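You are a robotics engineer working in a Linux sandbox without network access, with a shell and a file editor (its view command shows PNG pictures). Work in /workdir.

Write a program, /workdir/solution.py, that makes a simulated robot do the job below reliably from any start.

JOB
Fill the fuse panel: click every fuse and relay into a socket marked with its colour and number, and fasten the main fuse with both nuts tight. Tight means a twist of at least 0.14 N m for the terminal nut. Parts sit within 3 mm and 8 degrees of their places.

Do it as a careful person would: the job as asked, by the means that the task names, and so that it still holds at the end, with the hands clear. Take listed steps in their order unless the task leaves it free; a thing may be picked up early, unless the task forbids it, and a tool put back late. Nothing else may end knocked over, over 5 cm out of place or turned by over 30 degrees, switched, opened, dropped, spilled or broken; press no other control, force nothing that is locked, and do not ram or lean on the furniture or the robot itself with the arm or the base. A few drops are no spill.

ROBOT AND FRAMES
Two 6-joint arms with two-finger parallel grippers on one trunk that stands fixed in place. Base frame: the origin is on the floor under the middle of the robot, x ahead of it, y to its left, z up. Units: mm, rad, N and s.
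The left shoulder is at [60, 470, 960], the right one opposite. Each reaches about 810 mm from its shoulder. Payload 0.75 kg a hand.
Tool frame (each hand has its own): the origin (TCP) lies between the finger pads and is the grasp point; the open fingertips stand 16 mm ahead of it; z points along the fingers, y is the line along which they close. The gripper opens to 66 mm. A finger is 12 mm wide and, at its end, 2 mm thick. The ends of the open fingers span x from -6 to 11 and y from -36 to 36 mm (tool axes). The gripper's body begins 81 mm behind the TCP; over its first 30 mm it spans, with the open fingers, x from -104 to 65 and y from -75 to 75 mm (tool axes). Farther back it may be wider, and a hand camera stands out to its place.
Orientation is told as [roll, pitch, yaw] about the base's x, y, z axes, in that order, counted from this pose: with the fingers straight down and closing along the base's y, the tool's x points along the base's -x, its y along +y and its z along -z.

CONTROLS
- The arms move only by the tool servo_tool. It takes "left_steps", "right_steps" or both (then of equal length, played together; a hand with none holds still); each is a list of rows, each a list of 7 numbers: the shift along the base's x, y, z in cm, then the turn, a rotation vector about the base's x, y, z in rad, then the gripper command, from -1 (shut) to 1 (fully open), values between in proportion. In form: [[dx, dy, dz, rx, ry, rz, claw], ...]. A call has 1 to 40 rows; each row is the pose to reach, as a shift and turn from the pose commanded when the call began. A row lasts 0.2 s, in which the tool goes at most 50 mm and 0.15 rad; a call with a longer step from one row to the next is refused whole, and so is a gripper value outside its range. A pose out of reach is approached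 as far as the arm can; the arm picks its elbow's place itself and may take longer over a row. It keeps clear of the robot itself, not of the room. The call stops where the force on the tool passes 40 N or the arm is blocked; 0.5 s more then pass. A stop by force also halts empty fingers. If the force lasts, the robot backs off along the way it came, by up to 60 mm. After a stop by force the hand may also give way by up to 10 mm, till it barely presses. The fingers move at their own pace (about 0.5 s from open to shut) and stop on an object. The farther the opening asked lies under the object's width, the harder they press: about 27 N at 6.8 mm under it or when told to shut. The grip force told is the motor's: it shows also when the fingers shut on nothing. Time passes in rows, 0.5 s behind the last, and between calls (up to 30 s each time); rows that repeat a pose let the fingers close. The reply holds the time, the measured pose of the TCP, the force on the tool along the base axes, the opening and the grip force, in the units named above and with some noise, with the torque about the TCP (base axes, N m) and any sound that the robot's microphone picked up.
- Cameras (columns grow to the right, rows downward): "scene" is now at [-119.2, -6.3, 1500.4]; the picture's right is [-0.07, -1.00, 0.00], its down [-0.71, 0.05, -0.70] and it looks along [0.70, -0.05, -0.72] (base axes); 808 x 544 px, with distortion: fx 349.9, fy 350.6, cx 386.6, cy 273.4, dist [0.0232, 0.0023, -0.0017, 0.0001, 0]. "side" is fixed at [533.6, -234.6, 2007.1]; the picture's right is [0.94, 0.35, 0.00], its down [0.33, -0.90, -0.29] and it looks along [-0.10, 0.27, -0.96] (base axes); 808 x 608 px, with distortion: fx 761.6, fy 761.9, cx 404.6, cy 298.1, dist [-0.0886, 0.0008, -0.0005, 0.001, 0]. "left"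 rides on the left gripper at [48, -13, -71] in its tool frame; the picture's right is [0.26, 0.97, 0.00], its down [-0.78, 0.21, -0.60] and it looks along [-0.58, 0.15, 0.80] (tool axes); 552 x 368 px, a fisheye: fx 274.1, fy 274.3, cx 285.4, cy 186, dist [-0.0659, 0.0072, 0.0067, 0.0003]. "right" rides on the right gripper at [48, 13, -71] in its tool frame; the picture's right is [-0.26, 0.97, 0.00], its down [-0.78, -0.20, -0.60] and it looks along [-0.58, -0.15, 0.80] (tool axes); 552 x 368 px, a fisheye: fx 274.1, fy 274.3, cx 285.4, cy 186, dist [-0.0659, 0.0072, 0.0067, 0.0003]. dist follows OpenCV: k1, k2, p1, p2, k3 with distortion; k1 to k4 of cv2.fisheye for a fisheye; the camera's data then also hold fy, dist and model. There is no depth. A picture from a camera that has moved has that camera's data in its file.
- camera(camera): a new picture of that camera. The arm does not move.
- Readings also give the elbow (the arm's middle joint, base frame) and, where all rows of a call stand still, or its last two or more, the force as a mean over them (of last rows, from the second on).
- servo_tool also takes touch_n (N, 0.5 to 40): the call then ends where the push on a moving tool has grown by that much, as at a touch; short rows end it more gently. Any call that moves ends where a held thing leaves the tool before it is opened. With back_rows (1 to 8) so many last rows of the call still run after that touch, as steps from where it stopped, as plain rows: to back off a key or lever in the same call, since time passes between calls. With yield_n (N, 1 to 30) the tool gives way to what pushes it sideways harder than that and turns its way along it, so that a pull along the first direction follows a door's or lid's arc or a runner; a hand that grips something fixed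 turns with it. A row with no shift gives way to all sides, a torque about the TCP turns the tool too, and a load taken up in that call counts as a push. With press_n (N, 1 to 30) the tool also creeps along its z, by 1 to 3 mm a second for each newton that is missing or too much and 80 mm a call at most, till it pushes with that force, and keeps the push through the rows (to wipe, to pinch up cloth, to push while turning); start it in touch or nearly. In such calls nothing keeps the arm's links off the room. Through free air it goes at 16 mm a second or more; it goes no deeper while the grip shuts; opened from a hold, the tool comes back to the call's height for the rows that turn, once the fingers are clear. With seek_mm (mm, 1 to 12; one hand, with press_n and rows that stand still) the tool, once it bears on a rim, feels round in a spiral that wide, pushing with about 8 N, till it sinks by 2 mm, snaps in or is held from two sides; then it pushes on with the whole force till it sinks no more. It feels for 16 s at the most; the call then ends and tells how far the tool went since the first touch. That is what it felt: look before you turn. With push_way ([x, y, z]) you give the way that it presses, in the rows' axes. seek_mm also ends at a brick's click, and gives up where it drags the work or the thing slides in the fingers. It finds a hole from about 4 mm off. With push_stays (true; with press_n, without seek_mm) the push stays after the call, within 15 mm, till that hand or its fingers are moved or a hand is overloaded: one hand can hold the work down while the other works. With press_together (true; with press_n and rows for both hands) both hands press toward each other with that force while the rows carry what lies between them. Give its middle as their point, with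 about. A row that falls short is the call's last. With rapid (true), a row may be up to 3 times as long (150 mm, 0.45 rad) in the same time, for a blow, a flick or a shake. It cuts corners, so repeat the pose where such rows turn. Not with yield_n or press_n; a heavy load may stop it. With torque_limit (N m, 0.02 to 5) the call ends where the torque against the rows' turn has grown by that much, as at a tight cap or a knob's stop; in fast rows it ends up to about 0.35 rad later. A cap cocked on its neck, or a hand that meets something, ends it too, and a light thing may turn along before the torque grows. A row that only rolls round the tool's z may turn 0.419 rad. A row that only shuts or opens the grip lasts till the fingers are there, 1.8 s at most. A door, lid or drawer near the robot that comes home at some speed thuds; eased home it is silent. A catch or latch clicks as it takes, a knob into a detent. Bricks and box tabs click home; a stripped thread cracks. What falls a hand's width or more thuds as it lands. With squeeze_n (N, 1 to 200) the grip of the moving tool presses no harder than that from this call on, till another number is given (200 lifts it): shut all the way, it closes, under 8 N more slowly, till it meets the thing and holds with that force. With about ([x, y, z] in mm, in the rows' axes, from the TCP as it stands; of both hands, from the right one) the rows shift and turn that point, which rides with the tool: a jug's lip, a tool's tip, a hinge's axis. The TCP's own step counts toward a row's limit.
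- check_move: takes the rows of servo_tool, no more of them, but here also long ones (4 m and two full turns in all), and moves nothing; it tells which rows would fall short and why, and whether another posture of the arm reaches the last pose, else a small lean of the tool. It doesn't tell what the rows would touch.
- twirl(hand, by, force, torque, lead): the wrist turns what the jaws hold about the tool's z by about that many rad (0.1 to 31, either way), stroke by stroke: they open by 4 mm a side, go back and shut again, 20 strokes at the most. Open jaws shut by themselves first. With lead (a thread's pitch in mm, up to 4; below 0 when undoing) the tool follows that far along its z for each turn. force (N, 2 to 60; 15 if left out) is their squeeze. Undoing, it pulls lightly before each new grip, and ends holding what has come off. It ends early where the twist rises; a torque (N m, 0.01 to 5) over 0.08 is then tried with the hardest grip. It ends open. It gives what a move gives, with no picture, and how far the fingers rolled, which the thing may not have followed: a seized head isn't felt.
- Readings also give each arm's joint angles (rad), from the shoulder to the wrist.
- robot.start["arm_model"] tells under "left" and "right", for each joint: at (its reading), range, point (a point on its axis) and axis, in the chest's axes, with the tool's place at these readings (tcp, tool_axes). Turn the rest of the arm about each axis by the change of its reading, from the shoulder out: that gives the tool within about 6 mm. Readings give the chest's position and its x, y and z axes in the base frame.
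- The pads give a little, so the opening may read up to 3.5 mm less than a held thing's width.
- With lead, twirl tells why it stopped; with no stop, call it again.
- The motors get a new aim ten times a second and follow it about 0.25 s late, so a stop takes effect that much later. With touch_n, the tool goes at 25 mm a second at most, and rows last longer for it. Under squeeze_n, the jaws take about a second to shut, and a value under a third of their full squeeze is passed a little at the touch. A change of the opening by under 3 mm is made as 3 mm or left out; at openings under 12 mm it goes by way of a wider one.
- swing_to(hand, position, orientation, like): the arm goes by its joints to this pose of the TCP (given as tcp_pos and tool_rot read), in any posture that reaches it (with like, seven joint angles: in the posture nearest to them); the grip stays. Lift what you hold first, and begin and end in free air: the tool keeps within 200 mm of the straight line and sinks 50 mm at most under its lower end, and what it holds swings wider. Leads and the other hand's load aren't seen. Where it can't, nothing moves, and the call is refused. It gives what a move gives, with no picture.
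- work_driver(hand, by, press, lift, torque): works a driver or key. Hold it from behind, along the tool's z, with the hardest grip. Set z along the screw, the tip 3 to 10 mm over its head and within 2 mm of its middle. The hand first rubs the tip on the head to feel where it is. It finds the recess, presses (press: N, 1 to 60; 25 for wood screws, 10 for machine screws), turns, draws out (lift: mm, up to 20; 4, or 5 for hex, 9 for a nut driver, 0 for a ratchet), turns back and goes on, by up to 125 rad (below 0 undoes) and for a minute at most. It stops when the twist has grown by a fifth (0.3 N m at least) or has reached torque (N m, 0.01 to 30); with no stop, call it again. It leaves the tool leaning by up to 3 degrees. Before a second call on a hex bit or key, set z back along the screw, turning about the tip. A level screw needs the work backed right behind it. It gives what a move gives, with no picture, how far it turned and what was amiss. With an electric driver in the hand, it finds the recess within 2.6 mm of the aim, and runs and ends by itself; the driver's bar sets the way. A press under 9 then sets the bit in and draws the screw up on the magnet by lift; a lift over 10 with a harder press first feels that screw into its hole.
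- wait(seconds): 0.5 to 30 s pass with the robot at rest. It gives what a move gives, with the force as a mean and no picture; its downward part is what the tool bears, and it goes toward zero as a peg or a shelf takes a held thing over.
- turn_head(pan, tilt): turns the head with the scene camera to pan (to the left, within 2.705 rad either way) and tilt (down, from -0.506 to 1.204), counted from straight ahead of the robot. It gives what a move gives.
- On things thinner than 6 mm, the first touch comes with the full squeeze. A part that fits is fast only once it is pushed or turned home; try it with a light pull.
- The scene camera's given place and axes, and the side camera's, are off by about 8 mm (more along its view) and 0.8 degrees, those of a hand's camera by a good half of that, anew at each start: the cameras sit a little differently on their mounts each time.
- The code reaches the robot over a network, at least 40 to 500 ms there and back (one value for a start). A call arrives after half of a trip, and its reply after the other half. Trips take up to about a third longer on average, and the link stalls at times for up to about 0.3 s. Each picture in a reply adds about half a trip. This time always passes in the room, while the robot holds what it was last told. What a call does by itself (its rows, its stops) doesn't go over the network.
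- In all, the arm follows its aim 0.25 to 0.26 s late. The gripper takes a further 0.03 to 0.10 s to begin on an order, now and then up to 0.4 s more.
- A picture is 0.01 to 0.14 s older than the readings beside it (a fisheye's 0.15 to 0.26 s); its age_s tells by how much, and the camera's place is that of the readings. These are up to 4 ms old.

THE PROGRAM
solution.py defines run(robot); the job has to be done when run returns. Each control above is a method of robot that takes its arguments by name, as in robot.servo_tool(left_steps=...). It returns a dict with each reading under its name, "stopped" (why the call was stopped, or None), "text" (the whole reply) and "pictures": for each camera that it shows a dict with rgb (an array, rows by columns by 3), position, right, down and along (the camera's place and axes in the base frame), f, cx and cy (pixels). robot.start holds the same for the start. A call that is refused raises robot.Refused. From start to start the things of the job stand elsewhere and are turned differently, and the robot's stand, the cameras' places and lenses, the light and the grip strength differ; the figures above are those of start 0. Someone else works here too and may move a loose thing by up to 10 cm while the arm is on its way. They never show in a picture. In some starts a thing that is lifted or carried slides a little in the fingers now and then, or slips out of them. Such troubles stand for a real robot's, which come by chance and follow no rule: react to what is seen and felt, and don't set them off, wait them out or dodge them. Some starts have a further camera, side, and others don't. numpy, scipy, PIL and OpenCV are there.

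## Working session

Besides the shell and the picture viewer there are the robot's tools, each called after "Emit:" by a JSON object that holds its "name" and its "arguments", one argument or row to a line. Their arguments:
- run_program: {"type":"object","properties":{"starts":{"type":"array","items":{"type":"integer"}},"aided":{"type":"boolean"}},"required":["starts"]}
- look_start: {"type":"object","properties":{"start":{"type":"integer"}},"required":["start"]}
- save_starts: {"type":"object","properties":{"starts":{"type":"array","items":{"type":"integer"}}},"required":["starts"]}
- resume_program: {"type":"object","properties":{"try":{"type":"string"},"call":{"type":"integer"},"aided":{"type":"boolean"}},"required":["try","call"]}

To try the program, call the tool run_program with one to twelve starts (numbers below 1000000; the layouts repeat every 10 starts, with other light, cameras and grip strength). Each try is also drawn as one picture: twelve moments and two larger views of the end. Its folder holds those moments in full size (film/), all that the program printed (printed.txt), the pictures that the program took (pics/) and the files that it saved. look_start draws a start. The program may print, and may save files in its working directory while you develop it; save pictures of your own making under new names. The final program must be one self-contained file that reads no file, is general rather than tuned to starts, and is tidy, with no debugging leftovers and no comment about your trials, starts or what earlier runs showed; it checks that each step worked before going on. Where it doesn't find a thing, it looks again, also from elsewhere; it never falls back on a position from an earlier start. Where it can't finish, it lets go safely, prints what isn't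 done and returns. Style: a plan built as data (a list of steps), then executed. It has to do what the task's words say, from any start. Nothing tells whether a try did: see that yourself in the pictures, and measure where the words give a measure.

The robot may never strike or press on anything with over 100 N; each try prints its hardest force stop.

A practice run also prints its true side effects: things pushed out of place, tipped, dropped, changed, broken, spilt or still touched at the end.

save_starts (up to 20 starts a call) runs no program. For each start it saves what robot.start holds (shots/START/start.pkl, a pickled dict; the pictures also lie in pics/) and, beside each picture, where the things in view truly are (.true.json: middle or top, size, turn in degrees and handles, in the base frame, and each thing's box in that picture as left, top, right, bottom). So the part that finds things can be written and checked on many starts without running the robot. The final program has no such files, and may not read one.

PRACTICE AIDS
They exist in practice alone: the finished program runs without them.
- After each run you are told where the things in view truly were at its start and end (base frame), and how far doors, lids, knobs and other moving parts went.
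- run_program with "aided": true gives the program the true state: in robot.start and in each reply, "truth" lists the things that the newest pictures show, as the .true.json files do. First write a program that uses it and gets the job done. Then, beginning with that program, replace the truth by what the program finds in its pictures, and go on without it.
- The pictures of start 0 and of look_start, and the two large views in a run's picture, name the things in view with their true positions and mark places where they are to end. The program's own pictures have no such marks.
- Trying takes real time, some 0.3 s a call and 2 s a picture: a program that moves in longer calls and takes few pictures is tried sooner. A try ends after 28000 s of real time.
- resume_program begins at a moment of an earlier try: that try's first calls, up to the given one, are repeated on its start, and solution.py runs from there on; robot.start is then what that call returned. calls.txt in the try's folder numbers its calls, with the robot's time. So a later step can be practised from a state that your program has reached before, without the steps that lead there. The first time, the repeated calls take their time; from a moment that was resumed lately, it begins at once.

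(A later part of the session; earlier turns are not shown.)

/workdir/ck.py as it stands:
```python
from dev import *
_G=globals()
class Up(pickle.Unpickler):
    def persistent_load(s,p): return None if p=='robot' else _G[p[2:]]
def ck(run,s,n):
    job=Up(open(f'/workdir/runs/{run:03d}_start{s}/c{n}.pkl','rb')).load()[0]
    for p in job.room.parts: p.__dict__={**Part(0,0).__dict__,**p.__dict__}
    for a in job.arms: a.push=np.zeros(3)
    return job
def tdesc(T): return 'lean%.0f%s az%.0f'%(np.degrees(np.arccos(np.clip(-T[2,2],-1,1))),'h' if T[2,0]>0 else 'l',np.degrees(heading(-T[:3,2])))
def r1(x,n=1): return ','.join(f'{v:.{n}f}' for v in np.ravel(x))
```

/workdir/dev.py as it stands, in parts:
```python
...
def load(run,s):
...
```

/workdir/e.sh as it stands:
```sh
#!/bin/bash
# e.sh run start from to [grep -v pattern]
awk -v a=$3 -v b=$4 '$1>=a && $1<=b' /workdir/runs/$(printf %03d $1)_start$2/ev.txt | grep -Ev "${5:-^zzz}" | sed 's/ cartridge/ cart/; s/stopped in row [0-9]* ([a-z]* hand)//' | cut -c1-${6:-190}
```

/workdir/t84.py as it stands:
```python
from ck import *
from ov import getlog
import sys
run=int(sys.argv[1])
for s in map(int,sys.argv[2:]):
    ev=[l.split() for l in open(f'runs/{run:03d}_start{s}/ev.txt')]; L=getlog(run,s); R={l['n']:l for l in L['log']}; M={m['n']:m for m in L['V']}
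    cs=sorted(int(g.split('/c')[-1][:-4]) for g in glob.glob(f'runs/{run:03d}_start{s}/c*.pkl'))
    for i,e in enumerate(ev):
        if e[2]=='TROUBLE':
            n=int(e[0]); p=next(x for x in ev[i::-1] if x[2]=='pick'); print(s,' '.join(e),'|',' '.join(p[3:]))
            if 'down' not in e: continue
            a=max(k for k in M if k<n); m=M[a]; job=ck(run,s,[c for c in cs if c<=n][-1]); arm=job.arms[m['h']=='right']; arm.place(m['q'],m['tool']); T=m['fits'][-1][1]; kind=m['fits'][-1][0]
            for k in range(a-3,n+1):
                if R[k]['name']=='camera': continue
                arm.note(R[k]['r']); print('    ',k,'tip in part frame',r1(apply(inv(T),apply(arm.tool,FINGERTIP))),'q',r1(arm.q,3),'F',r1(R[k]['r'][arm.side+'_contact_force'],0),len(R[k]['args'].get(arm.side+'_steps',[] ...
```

View /workdir/v/o.png

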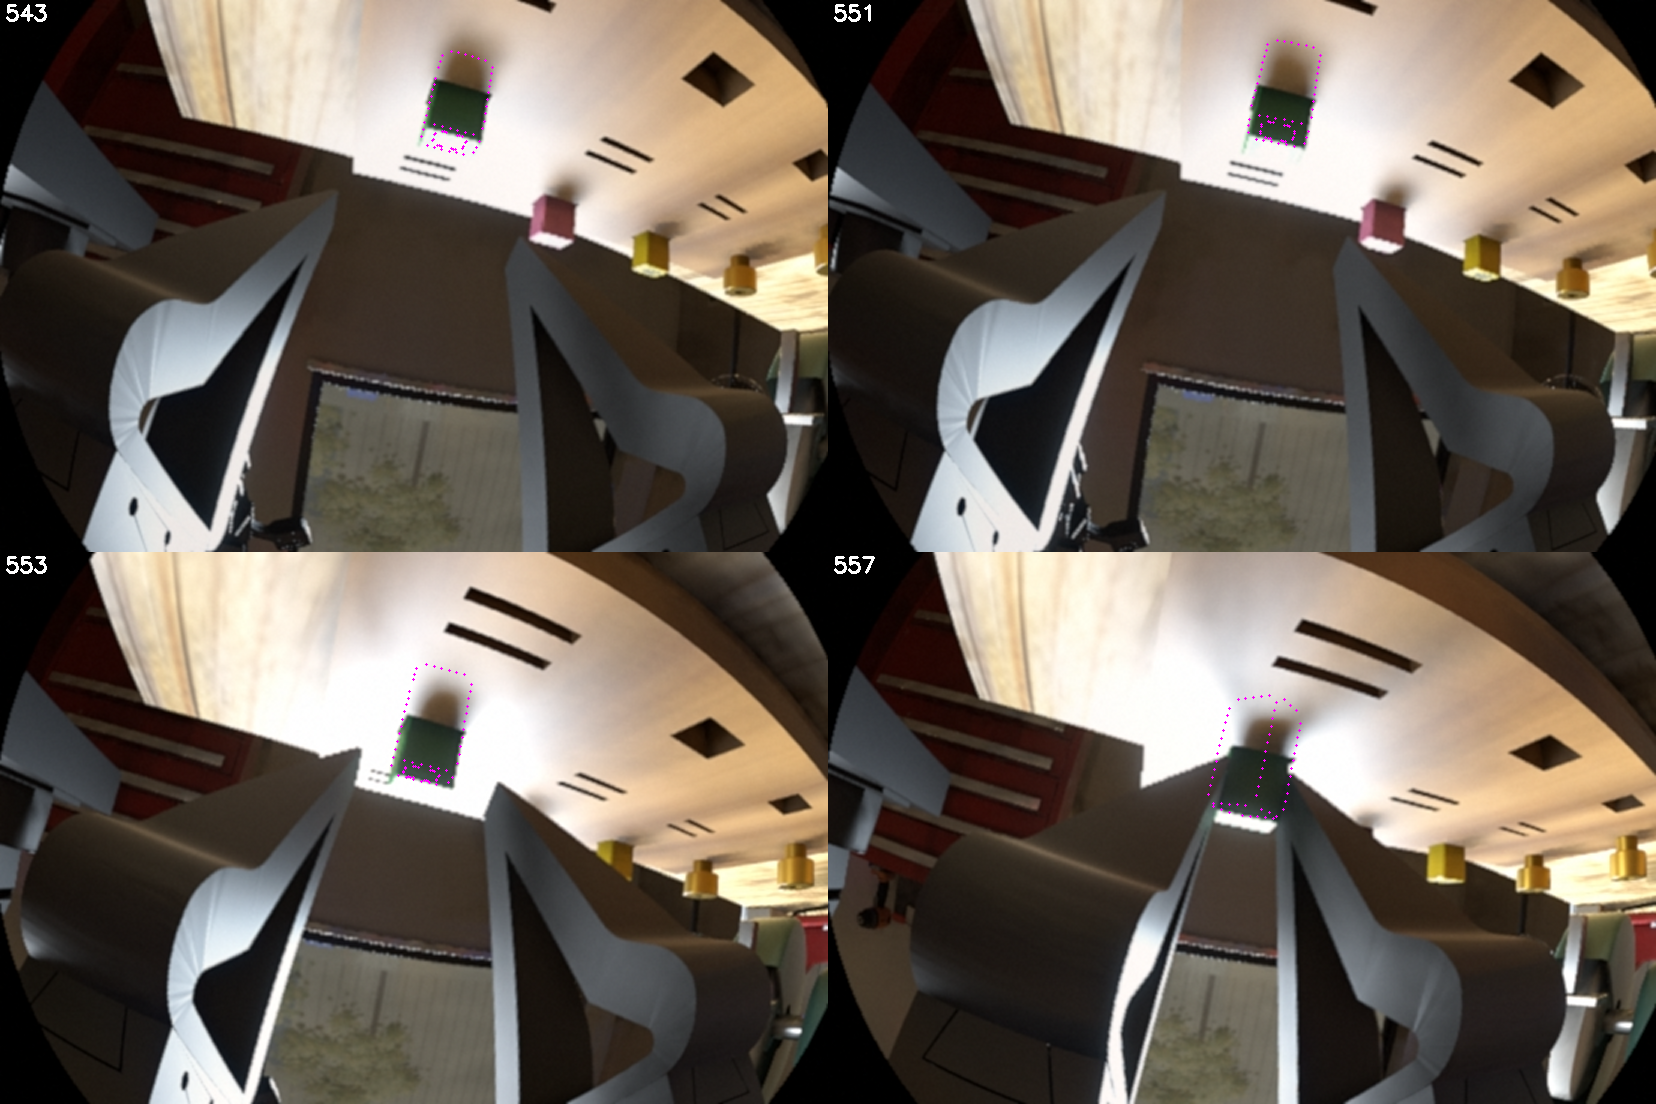

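```bash
cd /workdir && cat > t85.py <<'E'
import pickle,glob,numpy as np,sys,collections
rows=[]
for d in sorted(glob.glob('runs/03[0-4]_start*')):
    try: L=pickle.load(open(d+'/log.pkl','rb'))
    except Exception: continue
    log={e['n']:e for e in L['log']}
    ev=[l.split() for l in open(d+'/ev.txt')]
    tr=[]
    for i,e in enumerate(ev):
        if len(e)<3: continue
        if e[2]=='pick': pk=e; tr=[]
        if e[2] in('track','TRACKFAIL','detect'): tr.append(e)
        if e[2]=='grip' and i+1<len(ev) and ev[i+1][2]=='gauge':
            n=int(e[0]); h=pk[5]
            a,b=log[n]['r'],log[n+1]['r']
            key=h+'_steps'; cmd=log[n+1]['args'][key][-1][2]*10
            x,y,z=[float(v) for v in pk[7].split(',')]
            tray= y<-135 and pk[4] in('cartridge','relay','nut') 
            rise=b[h+'_tcp_pos'][2]-a[h+'_tcp_pos'][2]
            g=ev[i+1][5].split('/')
            yaw=sum(float(t[7].split(',')[2]) for t in tr if t[2]=='track')
            sup=[round(int(t[5].split('/')[0])/max(1,int(t[5].split('/')[1])),2) for t in tr if t[2]=='track']
            rows.append((tray,d[5:],n,pk[4],h,pk[8],pk[9],round(rise,1),round(cmd,1),b[h+'_contact_force'][2],ev[i+1][5],round(yaw,1),sup))
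T=[r for r in rows if r[0]]
print(len(T),'tray picks; rise pct',np.percentile([r[7] for r in T],[0,1,5,25,50,75,100]))
for r in sorted(T,key=lambda r:r[7])[:12]: print(r[1:])
print('by yaw');
for r in sorted([r for r in T if r[3]!='nut'],key=lambda r:-abs(r[11]))[:10]: print(r[1:])
print('by gauge')
for r in sorted(T,key=lambda r:int(r[10].split('/')[0])/max(1,int(r[10].split('/')[1])))[:8]: print(r[1:])
print('by support')
for r in sorted(T,key=lambda r:min(r[12]+[1]))[:10]: print(r[1:])
print(collections.Counter((r[3],r[4],r[5][-1]) for r in T))
E
python3 t85.py; python3 t84.py 34 70 75 77 78 73 | cut -c1-230 | head -70
```

```text
216 tray picks; rise pct [14.3   20.03  20.975 22.8   24.25  25.6   31.3  ]
('034_start71', 555, 'cartridge', 'left', 'lean42l', 'az98', 14.3, 49.7, -8.5, '12/30', 7.3, [0.44, 0.52])
('033_start66', 624, 'nut', 'right', 'lean42h', 'az-178', 19.8, 46.7, -5.4, '32/44', 0.1, [0.73, 0.81])
('034_start77', 360, 'relay', 'left', 'lean35h', 'az95', 20.0, 46.6, -5.2, '48/58', -0.1, [0.88, 0.86])
('033_start69', 450, 'relay', 'left', 'lean51l', 'az95', 20.2, 44.8, -6.4, '52/72', 0.3, [0.7, 0.75])
('031_start47', 460, 'relay', 'right', 'lean33h', 'az-174', 20.3, 44.1, -4.8, '43/62', -1.1, [0.95, 0.91])
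('034_start78', 583, 'nut', 'right', 'lean45h', 'az-105', 20.5, 30.0, -4.9, '39/43', 1.4, [0.79, 0.86])
('033_start62', 471, 'cartridge', 'right', 'lean24h', 'az-167', 20.7, 27.2, -5.2, '32/32', -3.5, [0.86, 0.87])
('034_start70', 717, 'cartridge', 'right', 'lean30h', 'az173', 20.7, 24.4, -5.1, '29/38', 2.3, [0.77, 0.75])
('034_start75', 568, 'cartridge', 'right', 'lean27h', 'az-173', 20.7, 30.1, -4.1, '30/34', -0.1, [0.89, 0.79])
('033_start66', 346, 'relay', 'left', 'lean33h', 'az97', 20.8, 44.8, -3.7, '47/60', 0.7, [0.92, 0.88])
('033_start62', 374, 'relay', 'left', 'lean44h', 'az102', 20.9, 48.2, -5.7, '61/73', 0.3, [0.91, 0.9])
('030_start41', 620, 'cartridge', 'left', 'lean42l', 'az98', 21.0, 46.7, -4.4, '18/30', 1.0, [0.42, 0.4])
by yaw
('034_start71', 555, 'cartridge', 'left', 'lean42l', 'az98', 14.3, 49.7, -8.5, '12/30', 7.3, [0.44, 0.52])
('030_start47', 1256, 'cartridge', 'right', 'lean42h', 'az-179', 26.1, 52.2, -4.8, '37/38', 3.6, [0.92, 0.87])
('034_start70', 682, 'cartridge', 'right', 'lean30h', 'az171', 21.4, 40.7, -4.1, '25/34', 3.6, [0.77, 0.73])
('033_start62', 471, 'cartridge', 'right', 'lean24h', 'az-167', 20.7, 27.2, -5.2, '32/32', -3.5, [0.86, 0.87])
('031_start58', 492, 'cartridge', 'left', 'lean33h', 'az87', 24.6, 50.8, -4.9, '37/42', 2.4, [0.79, 0.88])
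('030_start48', 603, 'cartridge', 'left', 'lean33h', 'az91', 23.7, 47.0, -4.8, '30/34', -2.3, [0.95, 0.9])
('034_start70', 717, 'cartridge', 'right', 'lean30h', 'az173', 20.7, 24.4, -5.1, '29/38', 2.3, [0.77, 0.75])
('031_start53', 468, 'relay', 'right', 'lean51l', 'az-133', 26.5, 39.2, -6.1, '44/83', 2.2, [0.65, 0.64])
('033_start63', 658, 'cartridge', 'right', 'lean27h', 'az-180', 21.3, 45.1, -4.8, '29/30', -2.2, [0.97, 0.89])
('033_start69', 364, 'relay', 'right', 'lean27h', 'az-172', 28.4, 43.0, -5.7, '50/56', -2.2, [0.89, 0.92])
by gauge
('034_start71', 555, 'cartridge', 'left', 'lean42l', 'az98', 14.3, 49.7, -8.5, '12/30', 7.3, [0.44, 0.52])
('031_start53', 468, 'relay', 'right', 'lean51l', 'az-133', 26.5, 39.2, -6.1, '44/83', 2.2, [0.65, 0.64])
('034_start73', 557, 'relay', 'right', 'lean48l', 'az-133', 25.6, 38.4, -6.1, '44/82', -0.7, [0.64, 0.63])
('030_start43', 510, 'relay', 'right', 'lean51l', 'az-133', 26.6, 42.9, -5.7, '44/81', 2.1, [0.67, 0.62])
('033_start63', 459, 'relay', 'right', 'lean48l', 'az-132', 22.9, 29.1, -5.4, '45/82', 0.6, [0.59, 0.77])
('030_start40', 704, 'cartridge', 'right', 'lean30h', 'az173', 23.6, 42.1, -5.7, '18/30', 1.6, [0.84, 0.7])
('030_start41', 493, 'relay', 'left', 'lean48l', 'az99', 22.8, 47.0, -4.6, '48/80', -1.0, [0.44, 0.38])
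('030_start41', 620, 'cartridge', 'left', 'lean42l', 'az98', 21.0, 46.7, -4.4, '18/30', 1.0, [0.42, 0.4])
by support
('030_start41', 493, 'relay', 'left', 'lean48l', 'az99', 22.8, 47.0, -4.6, '48/80', -1.0, [0.44, 0.38])
('030_start41', 620, 'cartridge', 'left', 'lean42l', 'az98', 21.0, 46.7, -4.4, '18/30', 1.0, [0.42, 0.4])
('034_start71', 555, 'cartridge', 'left', 'lean42l', 'az98', 14.3, 49.7, -8.5, '12/30', 7.3, [0.44, 0.52])
('034_start75', 465, 'relay', 'left', 'lean48l', 'az97', 23.8, 45.3, -5.2, '49/70', 1.3, [0.56, 0.63])
('033_start63', 459, 'relay', 'right', 'lean48l', 'az-132', 22.9, 29.1, -5.4, '45/82', 0.6, [0.59, 0.77])
('034_start78', 424, 'relay', 'left', 'lean45l', 'az90', 22.7, 49.7, -5.5, '51/73', 0.6, [0.59, 0.62])
('030_start45', 599, 'relay', 'left', 'lean48l', 'az97', 22.8, 49.2, -6.0, '50/70', -0.4, [0.61, 0.7])
('030_start43', 510, 'relay', 'right', 'lean51l', 'az-133', 26.6, 42.9, -5.7, '44/81', 2.1, [0.67, 0.62])
('033_start66', 329, 'relay', 'right', 'lean54l', 'az-81', 26.4, 42.1, -5.8, '49/72', -1.2, [0.63, 0.62])
('033_start69', 529, 'cartridge', 'left', 'lean42l', 'az94', 21.6, 49.0, -5.6, '32/33', -0.9, [0.77, 0.62])
Counter({('cartridge', 'right', 'h'): 80, ('relay', 'right', 'h'): 49, ('nut', 'right', 'h'): 38, ('relay', 'left', 'h'): 14, ('cartridge', 'left', 'h'): 14, ('relay', 'left', 'l'): 12, ('relay', 'right', 'l'): 5, ('cartridge', 'left', 'l'): 4})
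70 521 1232 TROUBLE the fingers do not get down to the black relay | black relay right 22 -21,-216,1 lean30h az174 sl77 -> -16,-75,12 lean30h az-120
     516 tip in part frame 3.0,1.3,40.0 q 0.780,0.795,1.226,-0.524,0.877,-1.917 F -8,-8,0 27
     518 tip in part frame 2.8,2.2,27.4 q 0.780,0.815,1.233,-0.532,0.852,-1.885 F 1,1,4 4
     520 tip in part frame 2.3,2.6,11.5 q 0.779,0.840,1.246,-0.544,0.818,-1.847 F 2,1,3 6
     521 tip in part frame 2.2,1.5,11.3 q 0.781,0.841,1.247,-0.552,0.824,-1.859 F 7,8,-3 5
70 601 1430 TROUBLE the fingers do not get down to the pink cartridge | pink cartridge right 12 -15,-168,-10 lean30h az173 sl55 -> -16,-75,0 lean30h az-150
     596 tip in part frame 0.6,0.8,47.3 q 0.838,0.933,0.998,-0.495,0.987,-1.901 F -8,-10,-0 27
     598 tip in part frame 1.8,1.4,30.4 q 0.834,0.957,1.011,-0.500,0.948,-1.907 F 2,3,2 4
     600 tip in part frame 2.9,1.9,17.4 q 0.837,0.982,1.013,-0.523,0.928,-1.860 F 0,-1,2 6
     601 tip in part frame 2.2,1.7,16.3 q 0.836,0.982,1.014,-0.519,0.927,-1.871 F 9,10,-4 5
70 767 1825 TROUBLE the fingers do not get down to the brass nut | brass nut right 20 81,-257,-1 lean39h az171 sl53 -> 5,-48,13 lean39h az-120 last
     762 tip in part frame -0.2,0.2,33.9 q 0.634,0.944,1.059,-0.687,0.779,-1.886 F -8,-7,1 27
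     764 tip in part frame 0.0,1.1,18.1 q 0.616,0.945,1.118,-0.704,0.673,-1.927 F 7,6,-2 5
     766 tip in part frame -1.7,2.6,5.5 q 0.616,0.969,1.122,-0.736,0.643,-1.901 F -6,-3,3 5
     767 tip in part frame -0.9,3.1,5.4 q 0.616,0.969,1.124,-0.749,0.642,-1.881 F 1,1,-3 5
75 601 1581 TROUBLE the fingers do not get down to the pink cartridge | pink cartridge right 12 -31,-173,-10 lean24h az-173 sl67 -> -16,-105,0 lean24h az-150
     596 tip in part frame -0.5,-3.0,47.4 q 0.809,0.851,1.109,-0.342,0.893,-2.213 F -8,-9,0 30
     598 tip in part frame -1.3,-2.6,31.8 q 0.806,0.877,1.117,-0.345,0.864,-2.198 F 1,2,5 4
     600 tip in part frame -2.1,-1.0,16.6 q 0.806,0.900,1.131,-0.369,0.830,-2.170 F -0,-1,2 6
     601 tip in part frame -1.7,-1.7,16.8 q 0.806,0.899,1.131,-0.364,0.830,-2.165 F -2,-1,-4 5
75 708 1811 TROUBLE the fingers do not get down to the pink cartridge | pink cartridge right 12 -20,-268,-11 lean24h az-174 sl55 -> -16,-105,0 lean24h az-150
     703 tip in part frame -3.7,-3.3,46.8 q 0.644,0.689,1.409,-0.334,0.712,-2.336 F -9,-6,1 29
     705 tip in part frame -4.5,1.2,30.8 q 0.631,0.711,1.430,-0.337,0.666,-2.351 F 0,2,2 4
     707 tip in part frame -0.5,1.7,15.1 q 0.635,0.737,1.441,-0.348,0.650,-2.314 F 1,-0,4 6
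     708 tip in part frame -3.5,-0.2,16.5 q 0.635,0.738,1.439,-0.355,0.635,-2.313 F 1,-0,-3 5
75 1215 2790 TROUBLE the nut does not come tight | brass nut right 20 83,-238,-1 lean39h az177 sl50 -> 5,-48,13 lean39h az-120 last
77 460 1218 TROUBLE the fingers do not get down to the red cartridge | red cartridge right 12 113,-169,-12 lean42h az-177 sl23 -> -16,-45,0 lean42h az-105
     455 tip in part frame 2.9,2.0,48.0 q 0.806,1.156,0.656,-0.585,0.857,-2.055 F -11,-12,1 28
     457 tip in part frame 3.1,1.9,36.6 q 0.801,1.155,0.700,-0.601,0.801,-2.050 F 9,10,-2 4
     459 tip in part frame 5.6,3.1,32.1 q 0.797,1.157,0.718,-0.617,0.761,-2.034 F 1,2,2 7
     460 tip in part frame 3.8,1.3,23.5 q 0.796,1.164,0.730,-0.619,0.754,-2.028 F 2,3,2 8
77 608 1589 TROUBLE the fingers do not get down to the pink cartridge | pink cartridge right 12 59,-174,-12 lean30h az-176 sl36 -> -16,-105,0 lean30h az-105
     603 tip in part frame 1.4,5.1,45.8 q 0.832,1.054,0.773,-0.379,0.957,-2.155 F -9,-10,1 28
     605 tip in part frame 2.1,4.0,35.6 q 0.827,1.058,0.803,-0.386,0.915,-2.152 F 7,8,-1 4
     607 tip in part frame 2.6,4.8,24.7 q 0.826,1.065,0.831,-0.397,0.869,-2.148 F 1,2,3 7
     608 tip in part frame 1.8,3.2,23.8 q 0.825,1.066,0.829,-0.395,0.879,-2.150 F -4,-3,0 6
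77 941 2345 TROUBLE the fingers do not get down to the brass nut | brass nut right 20 166,-184,-1 lean42h az-134 sl19 -> 5,-98,13 lean42h az-105 last
     936 tip in part frame 0.4,-3.3,47.0 q 0.546,1.157,0.624,0.331,0.639,2.746 F -0,0,3 25
     938 tip in part frame -1.5,-1.6,28.0 q 0.541,1.173,0.661,0.357,0.587,2.716 F -6,-3,2 6
     940 tip in part frame -1.9,-1.7,14.4 q 0.542,1.190,0.675,0.362,0.550,2.721 F 2,1,2 7
     941 tip in part frame -0.8,-2.3,14.2 q 0.543,1.192,0.673,0.370,0.550,2.707 F -6,-4,3 5
73 406 1031 TROUBLE the fingers closed to 23 mm on the green blade | green blade left 34 -42,292,-25 lean3h az75 sl76 -> -39,234,-7 lean3h az-165
73 415 1044 TROUBLE the fingers closed to 22 mm on the green blade | green blade left 34 -42,292,-25 lean3h az73 sl76 -> -39,234,-7 lean3h az-165
73 426 1061 TROUBLE the fingers closed to 22 mm on the green blade | green blade left 34 -52,292,-25 lean4h az80 sl82 -> -39,234,-7 lean3h az-165
73 435 1075 TROUBLE the fingers closed to 22 mm on the green blade | green blade left 34 -52,292,-26 lean1h az82 sl81 -> -39,234,-7 lean0h az-147
73 444 1089 TROUBLE the fingers closed to 22 mm on the green blade | green blade left 34 -58,291,-25 lean1h az91 sl84 -> -39,234,-7 lean0h az-147
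73 453 1103 TROUBLE the fingers closed to 22 mm on the green blade | green blade left 34 -63,291,-25 lean4h az85 sl87 -> -39,234,-7 lean3h az-165
73 462 1117 TROUBLE the fingers closed to 22 mm on the green blade | green blade left 34 -68,291,-24 lean4h az85 sl89 -> -39,234,-7 lean3h az-165
73 471 1131 TROUBLE the fingers closed to 22 mm on the green blade | green blade left 34 -73,290,-24 lean4h az90 sl91 -> -39,234,-7 lean3h az-165
73 480 1145 TROUBLE the fingers closed to 22 mm on the green blade | green blade left 34 -76,290,-25 lean4h az90 sl91 -> -39,234,-7 lean3h az-165
73 489 1158 TROUBLE the fingers closed to 22 mm on the green blade | green blade left 34 -81,290,-24 lean4h az88 sl90 -> -39,234,-7 lean3h az-165
73 498 1172 TROUBLE the fingers closed to 22 mm on the green blade | green blade left 34 -86,291,-25 lean4h az84 sl90 -> -39,234,-7 lean3h az-165
73 507 1186 TROUBLE the fingers closed to 22 mm on the green blade | green blade left 34 -91,289,-24 lean4h az85 sl88 -> -39,234,-7 lean3h az-165
73 516 1200 TROUBLE the fingers closed to 22 mm on the green blade | green blade left 34 -96,288,-24 lean4h az87 sl86 -> -39,234,-7 lean3h az-165
73 777 1846 TROUBLE the fingers do not get down to the green cartridge | green cartridge right 15 -82,-235,-11 lean18h az-90 sl79 -> -109,-75,-30 lean18h az-165
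     772 tip in part frame 1.9,2.9,44.1 q 0.434,0.782,1.213,0.300,1.071,1.782 F -10,-4,1 16
     774 tip in part frame 4.3,2.9,36.7 q 0.433,0.781,1.245,0.309,1.013,1.802 F 5,2,1 4
     776 tip in part frame 1.4,2.4,14.9 q 0.433,0.820,1.254,0.319,0.989,1.779 F -2,-2,3 7
     777 tip in part frame 0.6,2.1,14.5 q 0.433,0.819,1.256,0.319,0.991,1.780 F 11,3,-3 6
```

```bash
cd /workdir && python3 t82.py 34:70 34:75 34:77 34:78 34:73
```

```text
(no output)
```

View /workdir/v/o.png

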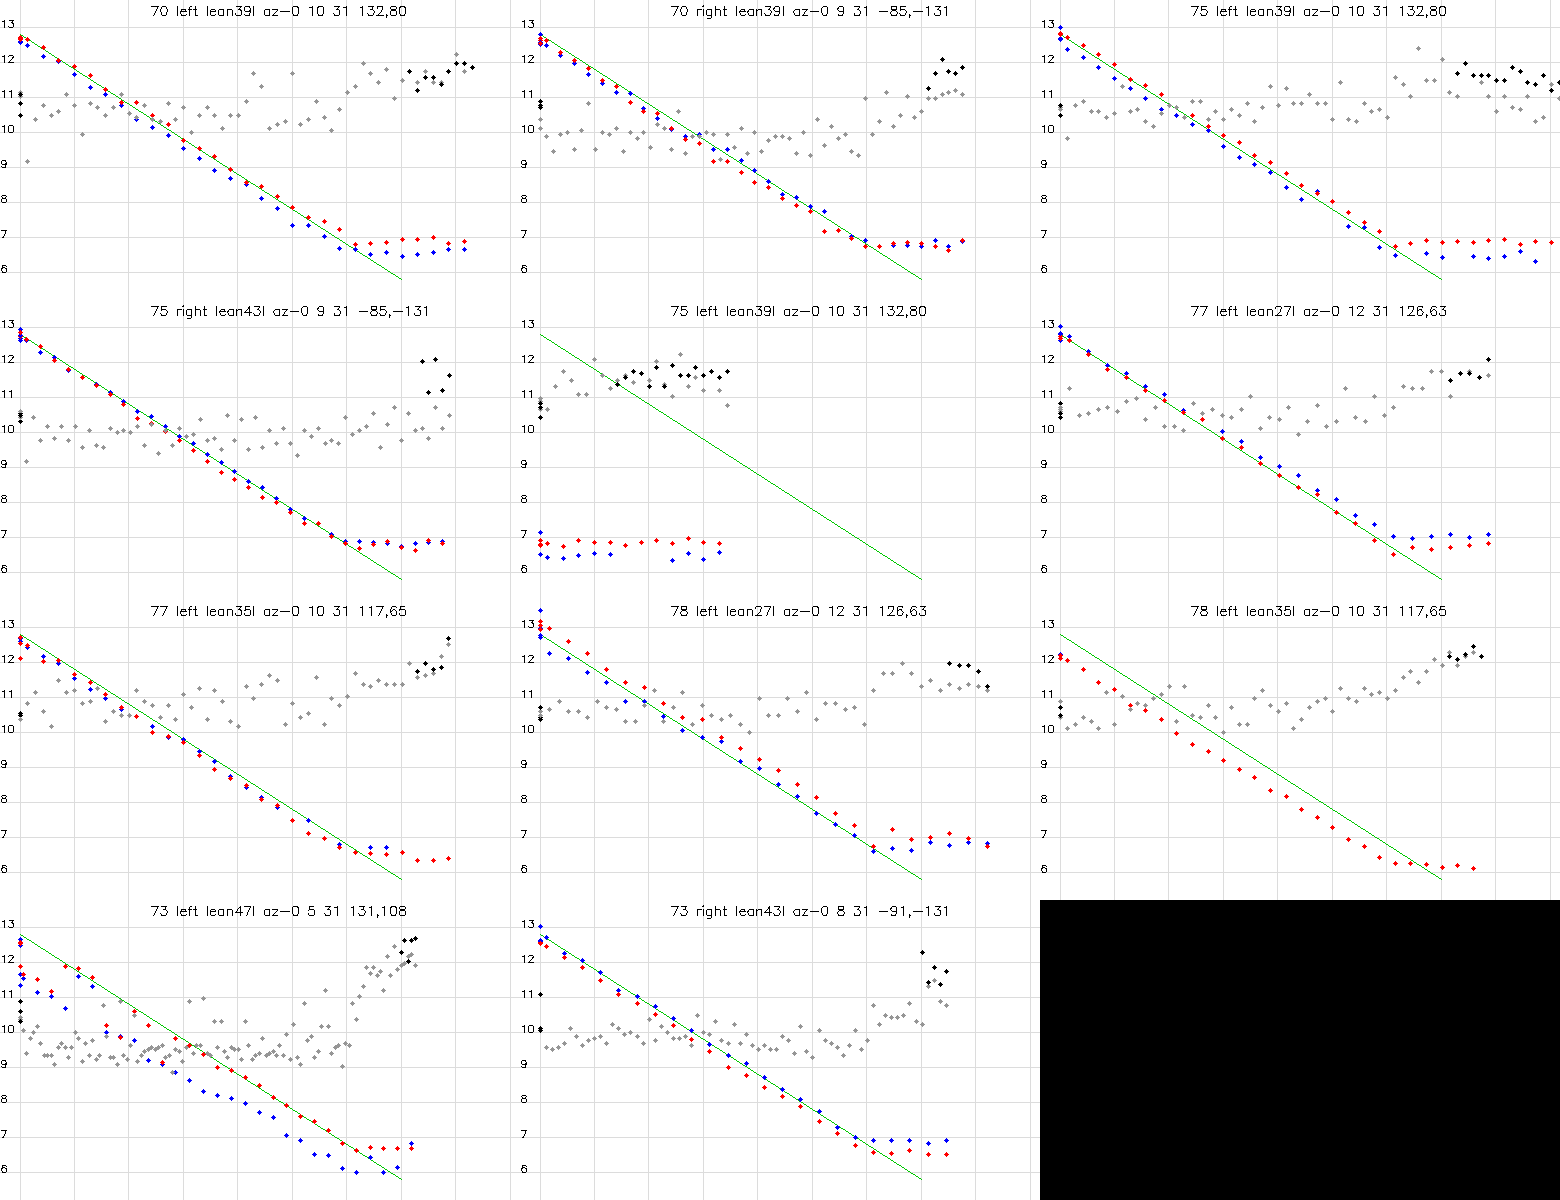

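```bash
cd /workdir && ./e.sh 34 73 385 540 'BACKOFF|TROUBLE' 150 | head -70; grep -E "LIFTOFF|ASIDE" runs/034_start75/ev.txt; grep -h " grip op" runs/034_start7[05783]/ev.txt | awk '{print $7}' | awk 'NR%25==1' | tr '\n' ' '
```

```text
387 990 press yellow blade lean51l az94 0.0,-0.2,10.6 -0.1,0.1,-0.0 => -0.3,-0.2,4.6 -3.3,-3.2,0.5   F -6,2,0 sank
388 993 HEARD snap
389 994 press yellow blade lean48l az91 -0.3,-0.2,4.6 -3.3,-3.2,0.5 => 0.0,-0.4,-0.3 -0.4,0.3,0.7 CLICK plain F -10,4,30 
389 994 release yellow blade -47.6,75.8,-7.3 -0.4,0.3,0.7
391 998 STEP click a blade into socket 1
391 998 pick green blade left 34 -40,292,-25 lean3h az72 sl75 -> -43,231,-7 lean3h az-165 
393 1005 TRACKFAIL green blade 40/74 -1.3,-0.0,1.0 0.0,-0.0,0.9 
393 1005 undetected green blade 0.85
393 1005 FIND green blade -40,292,-25
399 1016 track black main 59/76 0.0,-1.2,0.5 0.1,0.3,0.5 
399 1016 stock 3 ['-6,-239@-2', '6,219@-1'] []
399 1016 found -42,292,-25 -0.00,1.00,0.00 True
399 1016 pick green blade left 34 -42,292,-25 lean3h az75 sl76 -> -39,234,-7 lean3h az-165 
401 1023 track green blade 41/78 0.3,-0.1,0.3 -0.1,0.1,-0.5 
403 1025 track green blade 35/75 -0.1,0.4,-0.1 -0.1,0.1,-0.2 
405 1030 grip op 22.6 F 33.3 -45.5,299.0,-25.6
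408 1035 pick green blade left 34 -42,292,-25 lean3h az73 sl76 -> -39,234,-7 lean3h az-165 
410 1037 track green blade 37/81 -4.6,-0.0,-0.1 -0.1,-0.1,1.8 
412 1039 track green blade 34/76 -0.2,-0.2,-0.3 -0.1,0.1,0.6 
414 1043 grip op 22.2 F 33.0 -51.0,299.3,-25.2
417 1048 pick green blade left 34 -46,293,-25 lean4h az76 sl78 -> -39,234,-7 lean3h az-165 
419 1050 track green blade 38/78 -6.4,-1.4,-0.0 -0.1,-0.1,2.8 
419 1050 pick green blade left 34 -52,292,-25 lean4h az80 sl82 -> -39,234,-7 lean3h az-165 
421 1054 track green blade 37/77 0.1,0.1,-0.3 -0.1,0.0,-0.2 
423 1056 track green blade 31/71 0.0,-0.0,-0.4 -0.1,0.0,-0.2 
425 1060 grip op 22.5 F 31.8 -56.0,298.9,-25.4
428 1065 pick green blade left 34 -52,292,-26 lean1h az82 sl81 -> -39,234,-7 lean0h az-147 
430 1068 track green blade 36/70 -5.6,-0.8,0.2 -0.1,-0.1,3.6 
432 1070 track green blade 29/67 -0.1,-0.3,0.3 -0.1,0.0,0.7 
434 1074 grip op 21.8 F 33.1 -63.5,298.0,-25.2
437 1079 pick green blade left 34 -58,291,-25 lean1h az91 sl84 -> -39,234,-7 lean0h az-147 
439 1082 track green blade 37/69 -5.3,-0.3,-0.0 -0.0,-0.0,0.4 
441 1084 track green blade 32/64 0.1,-0.1,0.6 -0.0,0.0,-0.2 
443 1088 grip op 21.8 F 32.9 -69.4,297.4,-25.1
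446 1093 pick green blade left 34 -63,291,-25 lean4h az85 sl87 -> -39,234,-7 lean3h az-165 
448 1096 track green blade 41/75 -5.2,0.2,0.3 -0.0,-0.0,0.8 
450 1098 track green blade 39/70 0.1,-0.1,-0.0 -0.0,0.0,-0.1 
452 1102 grip op 22.4 F 32.9 -73.7,297.3,-25.3
455 1107 pick green blade left 34 -68,291,-24 lean4h az85 sl89 -> -39,234,-7 lean3h az-165 
457 1109 track green blade 33/73 -4.2,-1.2,-0.8 -0.1,-0.0,3.1 
459 1112 track green blade 39/62 -0.3,-1.0,1.0 0.0,0.0,0.9 
461 1116 grip op 21.8 F 32.7 -78.0,296.7,-25.1
464 1121 pick green blade left 34 -73,290,-24 lean4h az90 sl91 -> -39,234,-7 lean3h az-165 
466 1123 track green blade 40/62 -3.8,-0.2,-0.1 0.0,-0.0,1.4 
468 1126 track green blade 38/60 0.2,0.3,-0.4 -0.0,0.0,-0.3 
470 1130 grip op 21.7 F 32.8 -82.8,294.9,-24.6
473 1135 pick green blade left 34 -76,290,-25 lean4h az90 sl91 -> -39,234,-7 lean3h az-165 
475 1137 track green blade 32/62 -5.0,0.2,0.1 0.0,0.0,-1.0 
477 1140 track green blade 36/60 0.0,-0.4,0.3 0.0,0.1,0.0 
479 1143 grip op 22.0 F 33.7 -87.6,295.3,-25.3
482 1148 pick green blade left 34 -81,290,-24 lean4h az88 sl90 -> -39,234,-7 lean3h az-165 
484 1151 track green blade 38/66 -4.6,1.6,-0.1 -0.0,0.0,-2.7 
486 1153 track green blade 34/66 -0.0,0.2,-0.3 -0.1,0.1,-0.0 
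488 1157 grip op 21.8 F 33.0 -92.0,297.0,-25.4
491 1162 pick green blade left 34 -86,291,-25 lean4h az84 sl90 -> -39,234,-7 lean3h az-165 
493 1165 track green blade 33/64 -5.1,-2.6,-0.3 -0.0,-0.0,1.3 
495 1167 track green blade 33/63 0.1,-0.3,0.5 0.0,0.0,-0.1 
497 1171 grip op 22.1 F 33.1 -96.4,293.7,-25.6
500 1176 pick green blade left 34 -91,289,-24 lean4h az85 sl88 -> -39,234,-7 lean3h az-165 
502 1178 track green blade 33/69 -4.7,-1.4,0.5 0.0,0.0,2.4 
504 1180 track green blade 39/68 -0.1,0.3,-0.0 0.0,0.0,0.1 
506 1184 grip op 22.0 F 33.0 -102.2,293.6,-24.9
509 1190 pick green blade left 34 -96,288,-24 lean4h az87 sl86 -> -39,234,-7 lean3h az-165 
511 1192 track green blade 36/75 -5.5,0.2,-0.5 -0.0,0.0,-0.3 
513 1194 track green blade 37/74 0.0,0.1,-0.5 -0.1,0.1,0.3 
515 1198 grip op 22.1 F 32.7 -107.8,293.2,-25.0
518 1203 pick green blade left 29 -101,288,-25 lean15h az174 sl33 -> -44,234,-7 lean15h az-105 
520 1213 track green blade 32/60 -5.2,-1.5,0.0 0.0,0.0,1.9 
522 1215 track green blade 39/71 0.0,0.1,-0.2 -0.0,-0.0,-0.7 
524 1219 grip op 27.8 F 32.5 -111.7,286.6,-27.3
339 860 LIFTOFF green blade
347 889 LIFTOFF green blade
355 918 LIFTOFF green blade
367 952 LIFTOFF green blade
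380 1006 LIFTOFF green blade
392 1050 LIFTOFF green blade
394 1053 ASIDE green blade
473 1263 LIFTOFF blue relay
515 1373 LIFTOFF white relay
32.9 33.1 31.8 33.1 32.9 32.9 31.6 31.1 
```

```bash
cd /workdir && python3 ov.py crop 34 73 393 403 412 423 441 495 513 522; ./e.sh 34 75 318 425 'xxx' 190 | head -60
```

```text
319 809 rebase -6.0,7.7,13.5 1.2,-7.3,0.9
319 809 gauge green blade 56/71 d-1.6 n1 0.6,0.2,-0.1 0.1,-0.5,0.2 op 27.7 panel 79/88 8.1,-7.1,0.3
319 809 put green blade -37,173,-6 lean3h az74
322 819 gauge green blade 63/71 d-1.0 n1 0.1,-0.1,-0.1 0.1,-0.4,-0.1 op 27.7 
323 821 release green blade -37.5,172.7,-7.2 15.8,119.2,119.2
325 825 pick green blade left 29 -35,183,-6 lean36h az75 sl80 -> -48,105,-7 lean54l az90 last
327 827 track green blade 58/74 0.2,-0.6,0.4 0.0,-0.0,-0.1 panel 31/50 -4.3,-11.7,1.6
329 831 track green blade 67/74 -0.0,0.0,0.4 0.0,0.1,-0.2 
331 835 grip op 27.7 F 33.3 -33.9,186.6,-6.0
333 838 gauge green blade 50/58 d-0.9 n1 0.4,-0.3,-0.3 0.1,0.0,-0.2 op 27.7 panel 26/47 -5.2,-11.9,1.7
336 847 gauge green blade 53/58 d-0.5 n1 -0.0,0.0,-0.1 -0.1,-0.0,0.1 op 27.7 panel 75/137 -4.0,8.3,2.2
339 860 press green blade lean57l az92 0.6,-1.8,19.3 -0.7,-0.0,0.2 => 4.8,-2.8,13.2 -2.9,-2.2,0.7   F -2,0,1 sank
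339 860 LIFTOFF green blade
341 862 rebase 5.8,-4.1,-0.5 1.1,0.2,-1.3
341 862 gauge green blade 51/58 d-0.4 n1 -0.2,-0.2,-0.3 0.2,-0.0,-0.4 op 27.7 panel 95/145 -3.6,8.6,2.7
344 867 gauge green blade 55/62 d-0.6 n1 0.0,-0.1,-0.1 -0.0,0.2,-0.0 op 27.7 panel 77/135 0.9,-0.8,-0.7
347 889 press green blade lean56l az89 0.2,-1.2,13.5 -0.2,0.0,0.1 => 2.7,0.6,12.9 -2.0,0.1,-1.4   F 0,-1,12 
347 889 LIFTOFF green blade
349 891 gauge green blade 48/57 d0.8 n1 -0.7,0.1,-0.0 -0.0,-0.6,0.1 op 27.7 panel 90/146 -3.2,1.5,0.1
352 896 gauge green blade 48/57 d0.3 n1 0.0,0.0,0.1 0.1,-0.5,-0.0 op 27.7 panel 68/120 0.7,-0.9,-1.3
355 918 press green blade lean55l az90 1.5,-2.1,13.1 -0.5,0.3,0.2 => 0.2,1.0,12.1 -1.7,-0.2,0.0   F -7,7,13 
355 918 LIFTOFF green blade
357 920 gauge green blade 40/58 d1.7 n1 -1.1,-0.0,0.2 0.1,-0.4,-0.0 op 27.9 panel 104/158 -2.9,1.2,0.4
360 925 gauge green blade 45/60 d-0.3 n1 0.1,-0.1,-0.0 0.1,-0.3,0.0 op 27.9 panel 76/126 -1.8,-0.2,-1.7
363 942 press green blade lean54l az93 -1.8,1.2,11.4 -0.2,0.2,-0.2 => -14.9,24.4,-24.6 -1.4,-0.9,1.6   F -2,0,1 sank
365 947 press green blade lean50l az90 -14.9,24.4,-24.6 -1.4,-0.9,1.6 => -20.9,29.9,-26.3 2.3,0.9,-0.1  plain F 3,-4,12 
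367 952 press green blade lean50l az90 -20.9,29.9,-26.3 2.3,0.9,-0.1 => -22.6,31.5,-26.8 2.7,0.2,-0.4  plain F 13,-7,17 
367 952 LIFTOFF green blade
369 955 gauge green blade 29/62 d8.3 n10 0.5,0.3,7.6 -0.2,-0.2,0.2 op 27.9 panel 22/55 -0.3,-1.2,-1.3
372 961 gauge green blade 38/43 d1.8 n10 4.7,-0.0,4.3 0.5,-55.7,-1.0 op 27.9 panel 97/148 -2.7,-0.0,-1.5
376 997 press green blade lean4h az-121 0.5,-3.7,11.7 -0.0,-0.1,0.1 => 0.4,0.2,-17.4 -0.3,-0.9,0.3   F -10,8,13 
378 1001 press green blade lean4h az-90 0.4,0.2,-17.4 -0.3,-0.9,0.3 => -2.9,1.6,-18.0 0.5,1.1,0.5  plain F -0,1,19 
380 1006 press green blade lean4h az-94 -2.9,1.6,-18.0 0.5,1.1,0.5 => -2.6,1.2,-18.0 0.2,0.8,0.4  plain F 11,-7,26 
380 1006 LIFTOFF green blade
382 1009 rebase 0.1,-3.7,0.5 -0.1,-0.1,0.4
382 1009 gauge green blade 38/50 d-7.3 n1 0.7,0.1,-1.9 -0.4,-0.7,0.4 op 27.7 panel 160/187 -3.6,-0.6,2.0
385 1018 gauge green blade 37/50 d3.1 n1 -0.8,-0.0,0.4 -0.1,-0.4,0.1 op 27.7 panel 158/170 -0.5,0.3,-0.2
388 1041 press green blade lean5h az94 0.4,-3.2,11.3 0.0,0.1,0.2 => -7.9,6.0,-14.0 -0.0,-0.9,1.8   F -6,6,13 
390 1045 press green blade lean4h az68 -7.9,6.0,-14.0 -0.0,-0.9,1.8 => -10.0,8.2,-13.3 1.0,0.8,-0.2  plain F 1,-1,19 
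392 1050 press green blade lean4h az77 -10.0,8.2,-13.3 1.0,0.8,-0.2 => -9.3,8.2,-13.5 0.7,0.2,-0.2  plain F 15,-10,28 
392 1050 LIFTOFF green blade
394 1053 gauge green blade 31/49 d0.7 n1 0.1,-0.0,0.3 -0.1,-0.6,0.2 op 27.7 panel 155/172 0.2,0.2,0.2
394 1053 ASIDE green blade
394 1053 put green blade -44,240,1 lean4h az-148
397 1064 gauge green blade 23/41 d-0.5 n10 0.3,0.0,-0.5 -0.1,-28.0,-0.2 op 27.7 
398 1071 release green blade -44.5,241.0,-1.1 0.7,1.7,134.7
400 1075 pick green blade left 9 -44,241,12 lean12h az-39 sl81 -> -48,105,-7 lean12h az-180 last
402 1079 TRACKFAIL green blade 20/53 0.8,-1.0,-0.0 0.1,-0.0,-0.2 
402 1079 detect green blade 1.22 -55,230,-6 -0.00,1.00,-0.00
402 1079 pick green blade left 29 -55,230,-6 lean36h az45 sl58 -> -48,105,-7 lean54l az90 last
404 1084 track green blade 61/74 -0.1,-0.1,-0.1 -0.2,0.1,-0.1 panel 46/46 -0.1,0.7,0.2
406 1086 track green blade 66/74 0.2,0.3,0.0 -0.1,0.1,-0.1 
408 1090 grip op 27.7 F 32.8 -53.2,232.0,-6.8
410 1092 gauge green blade 54/57 d-1.2 n1 0.3,-0.2,-0.4 -0.1,-0.1,0.4 op 27.7 panel 35/35 0.1,-0.2,0.2
413 1100 gauge green blade 41/57 d-1.0 n1 0.0,-0.1,-0.2 -0.0,-0.4,0.2 op 27.7 panel 128/142 -0.4,0.4,-0.0
415 1113 HEARD snap
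416 1114 press green blade lean56l az93 -1.5,-0.2,11.4 -0.2,0.5,-0.0 => -0.8,-0.1,1.4 -2.8,-3.5,0.7 CLICK  F -0,1,0 sank
416 1114 release green blade -48.4,105.1,-5.6 -2.8,-3.5,0.7
418 1117 STEP click a relay into socket 17
418 1117 pick black relay right 26 -73,-274,0 lean39h az-83 sl91 -> 30,-105,12 lean39h az-105 
```

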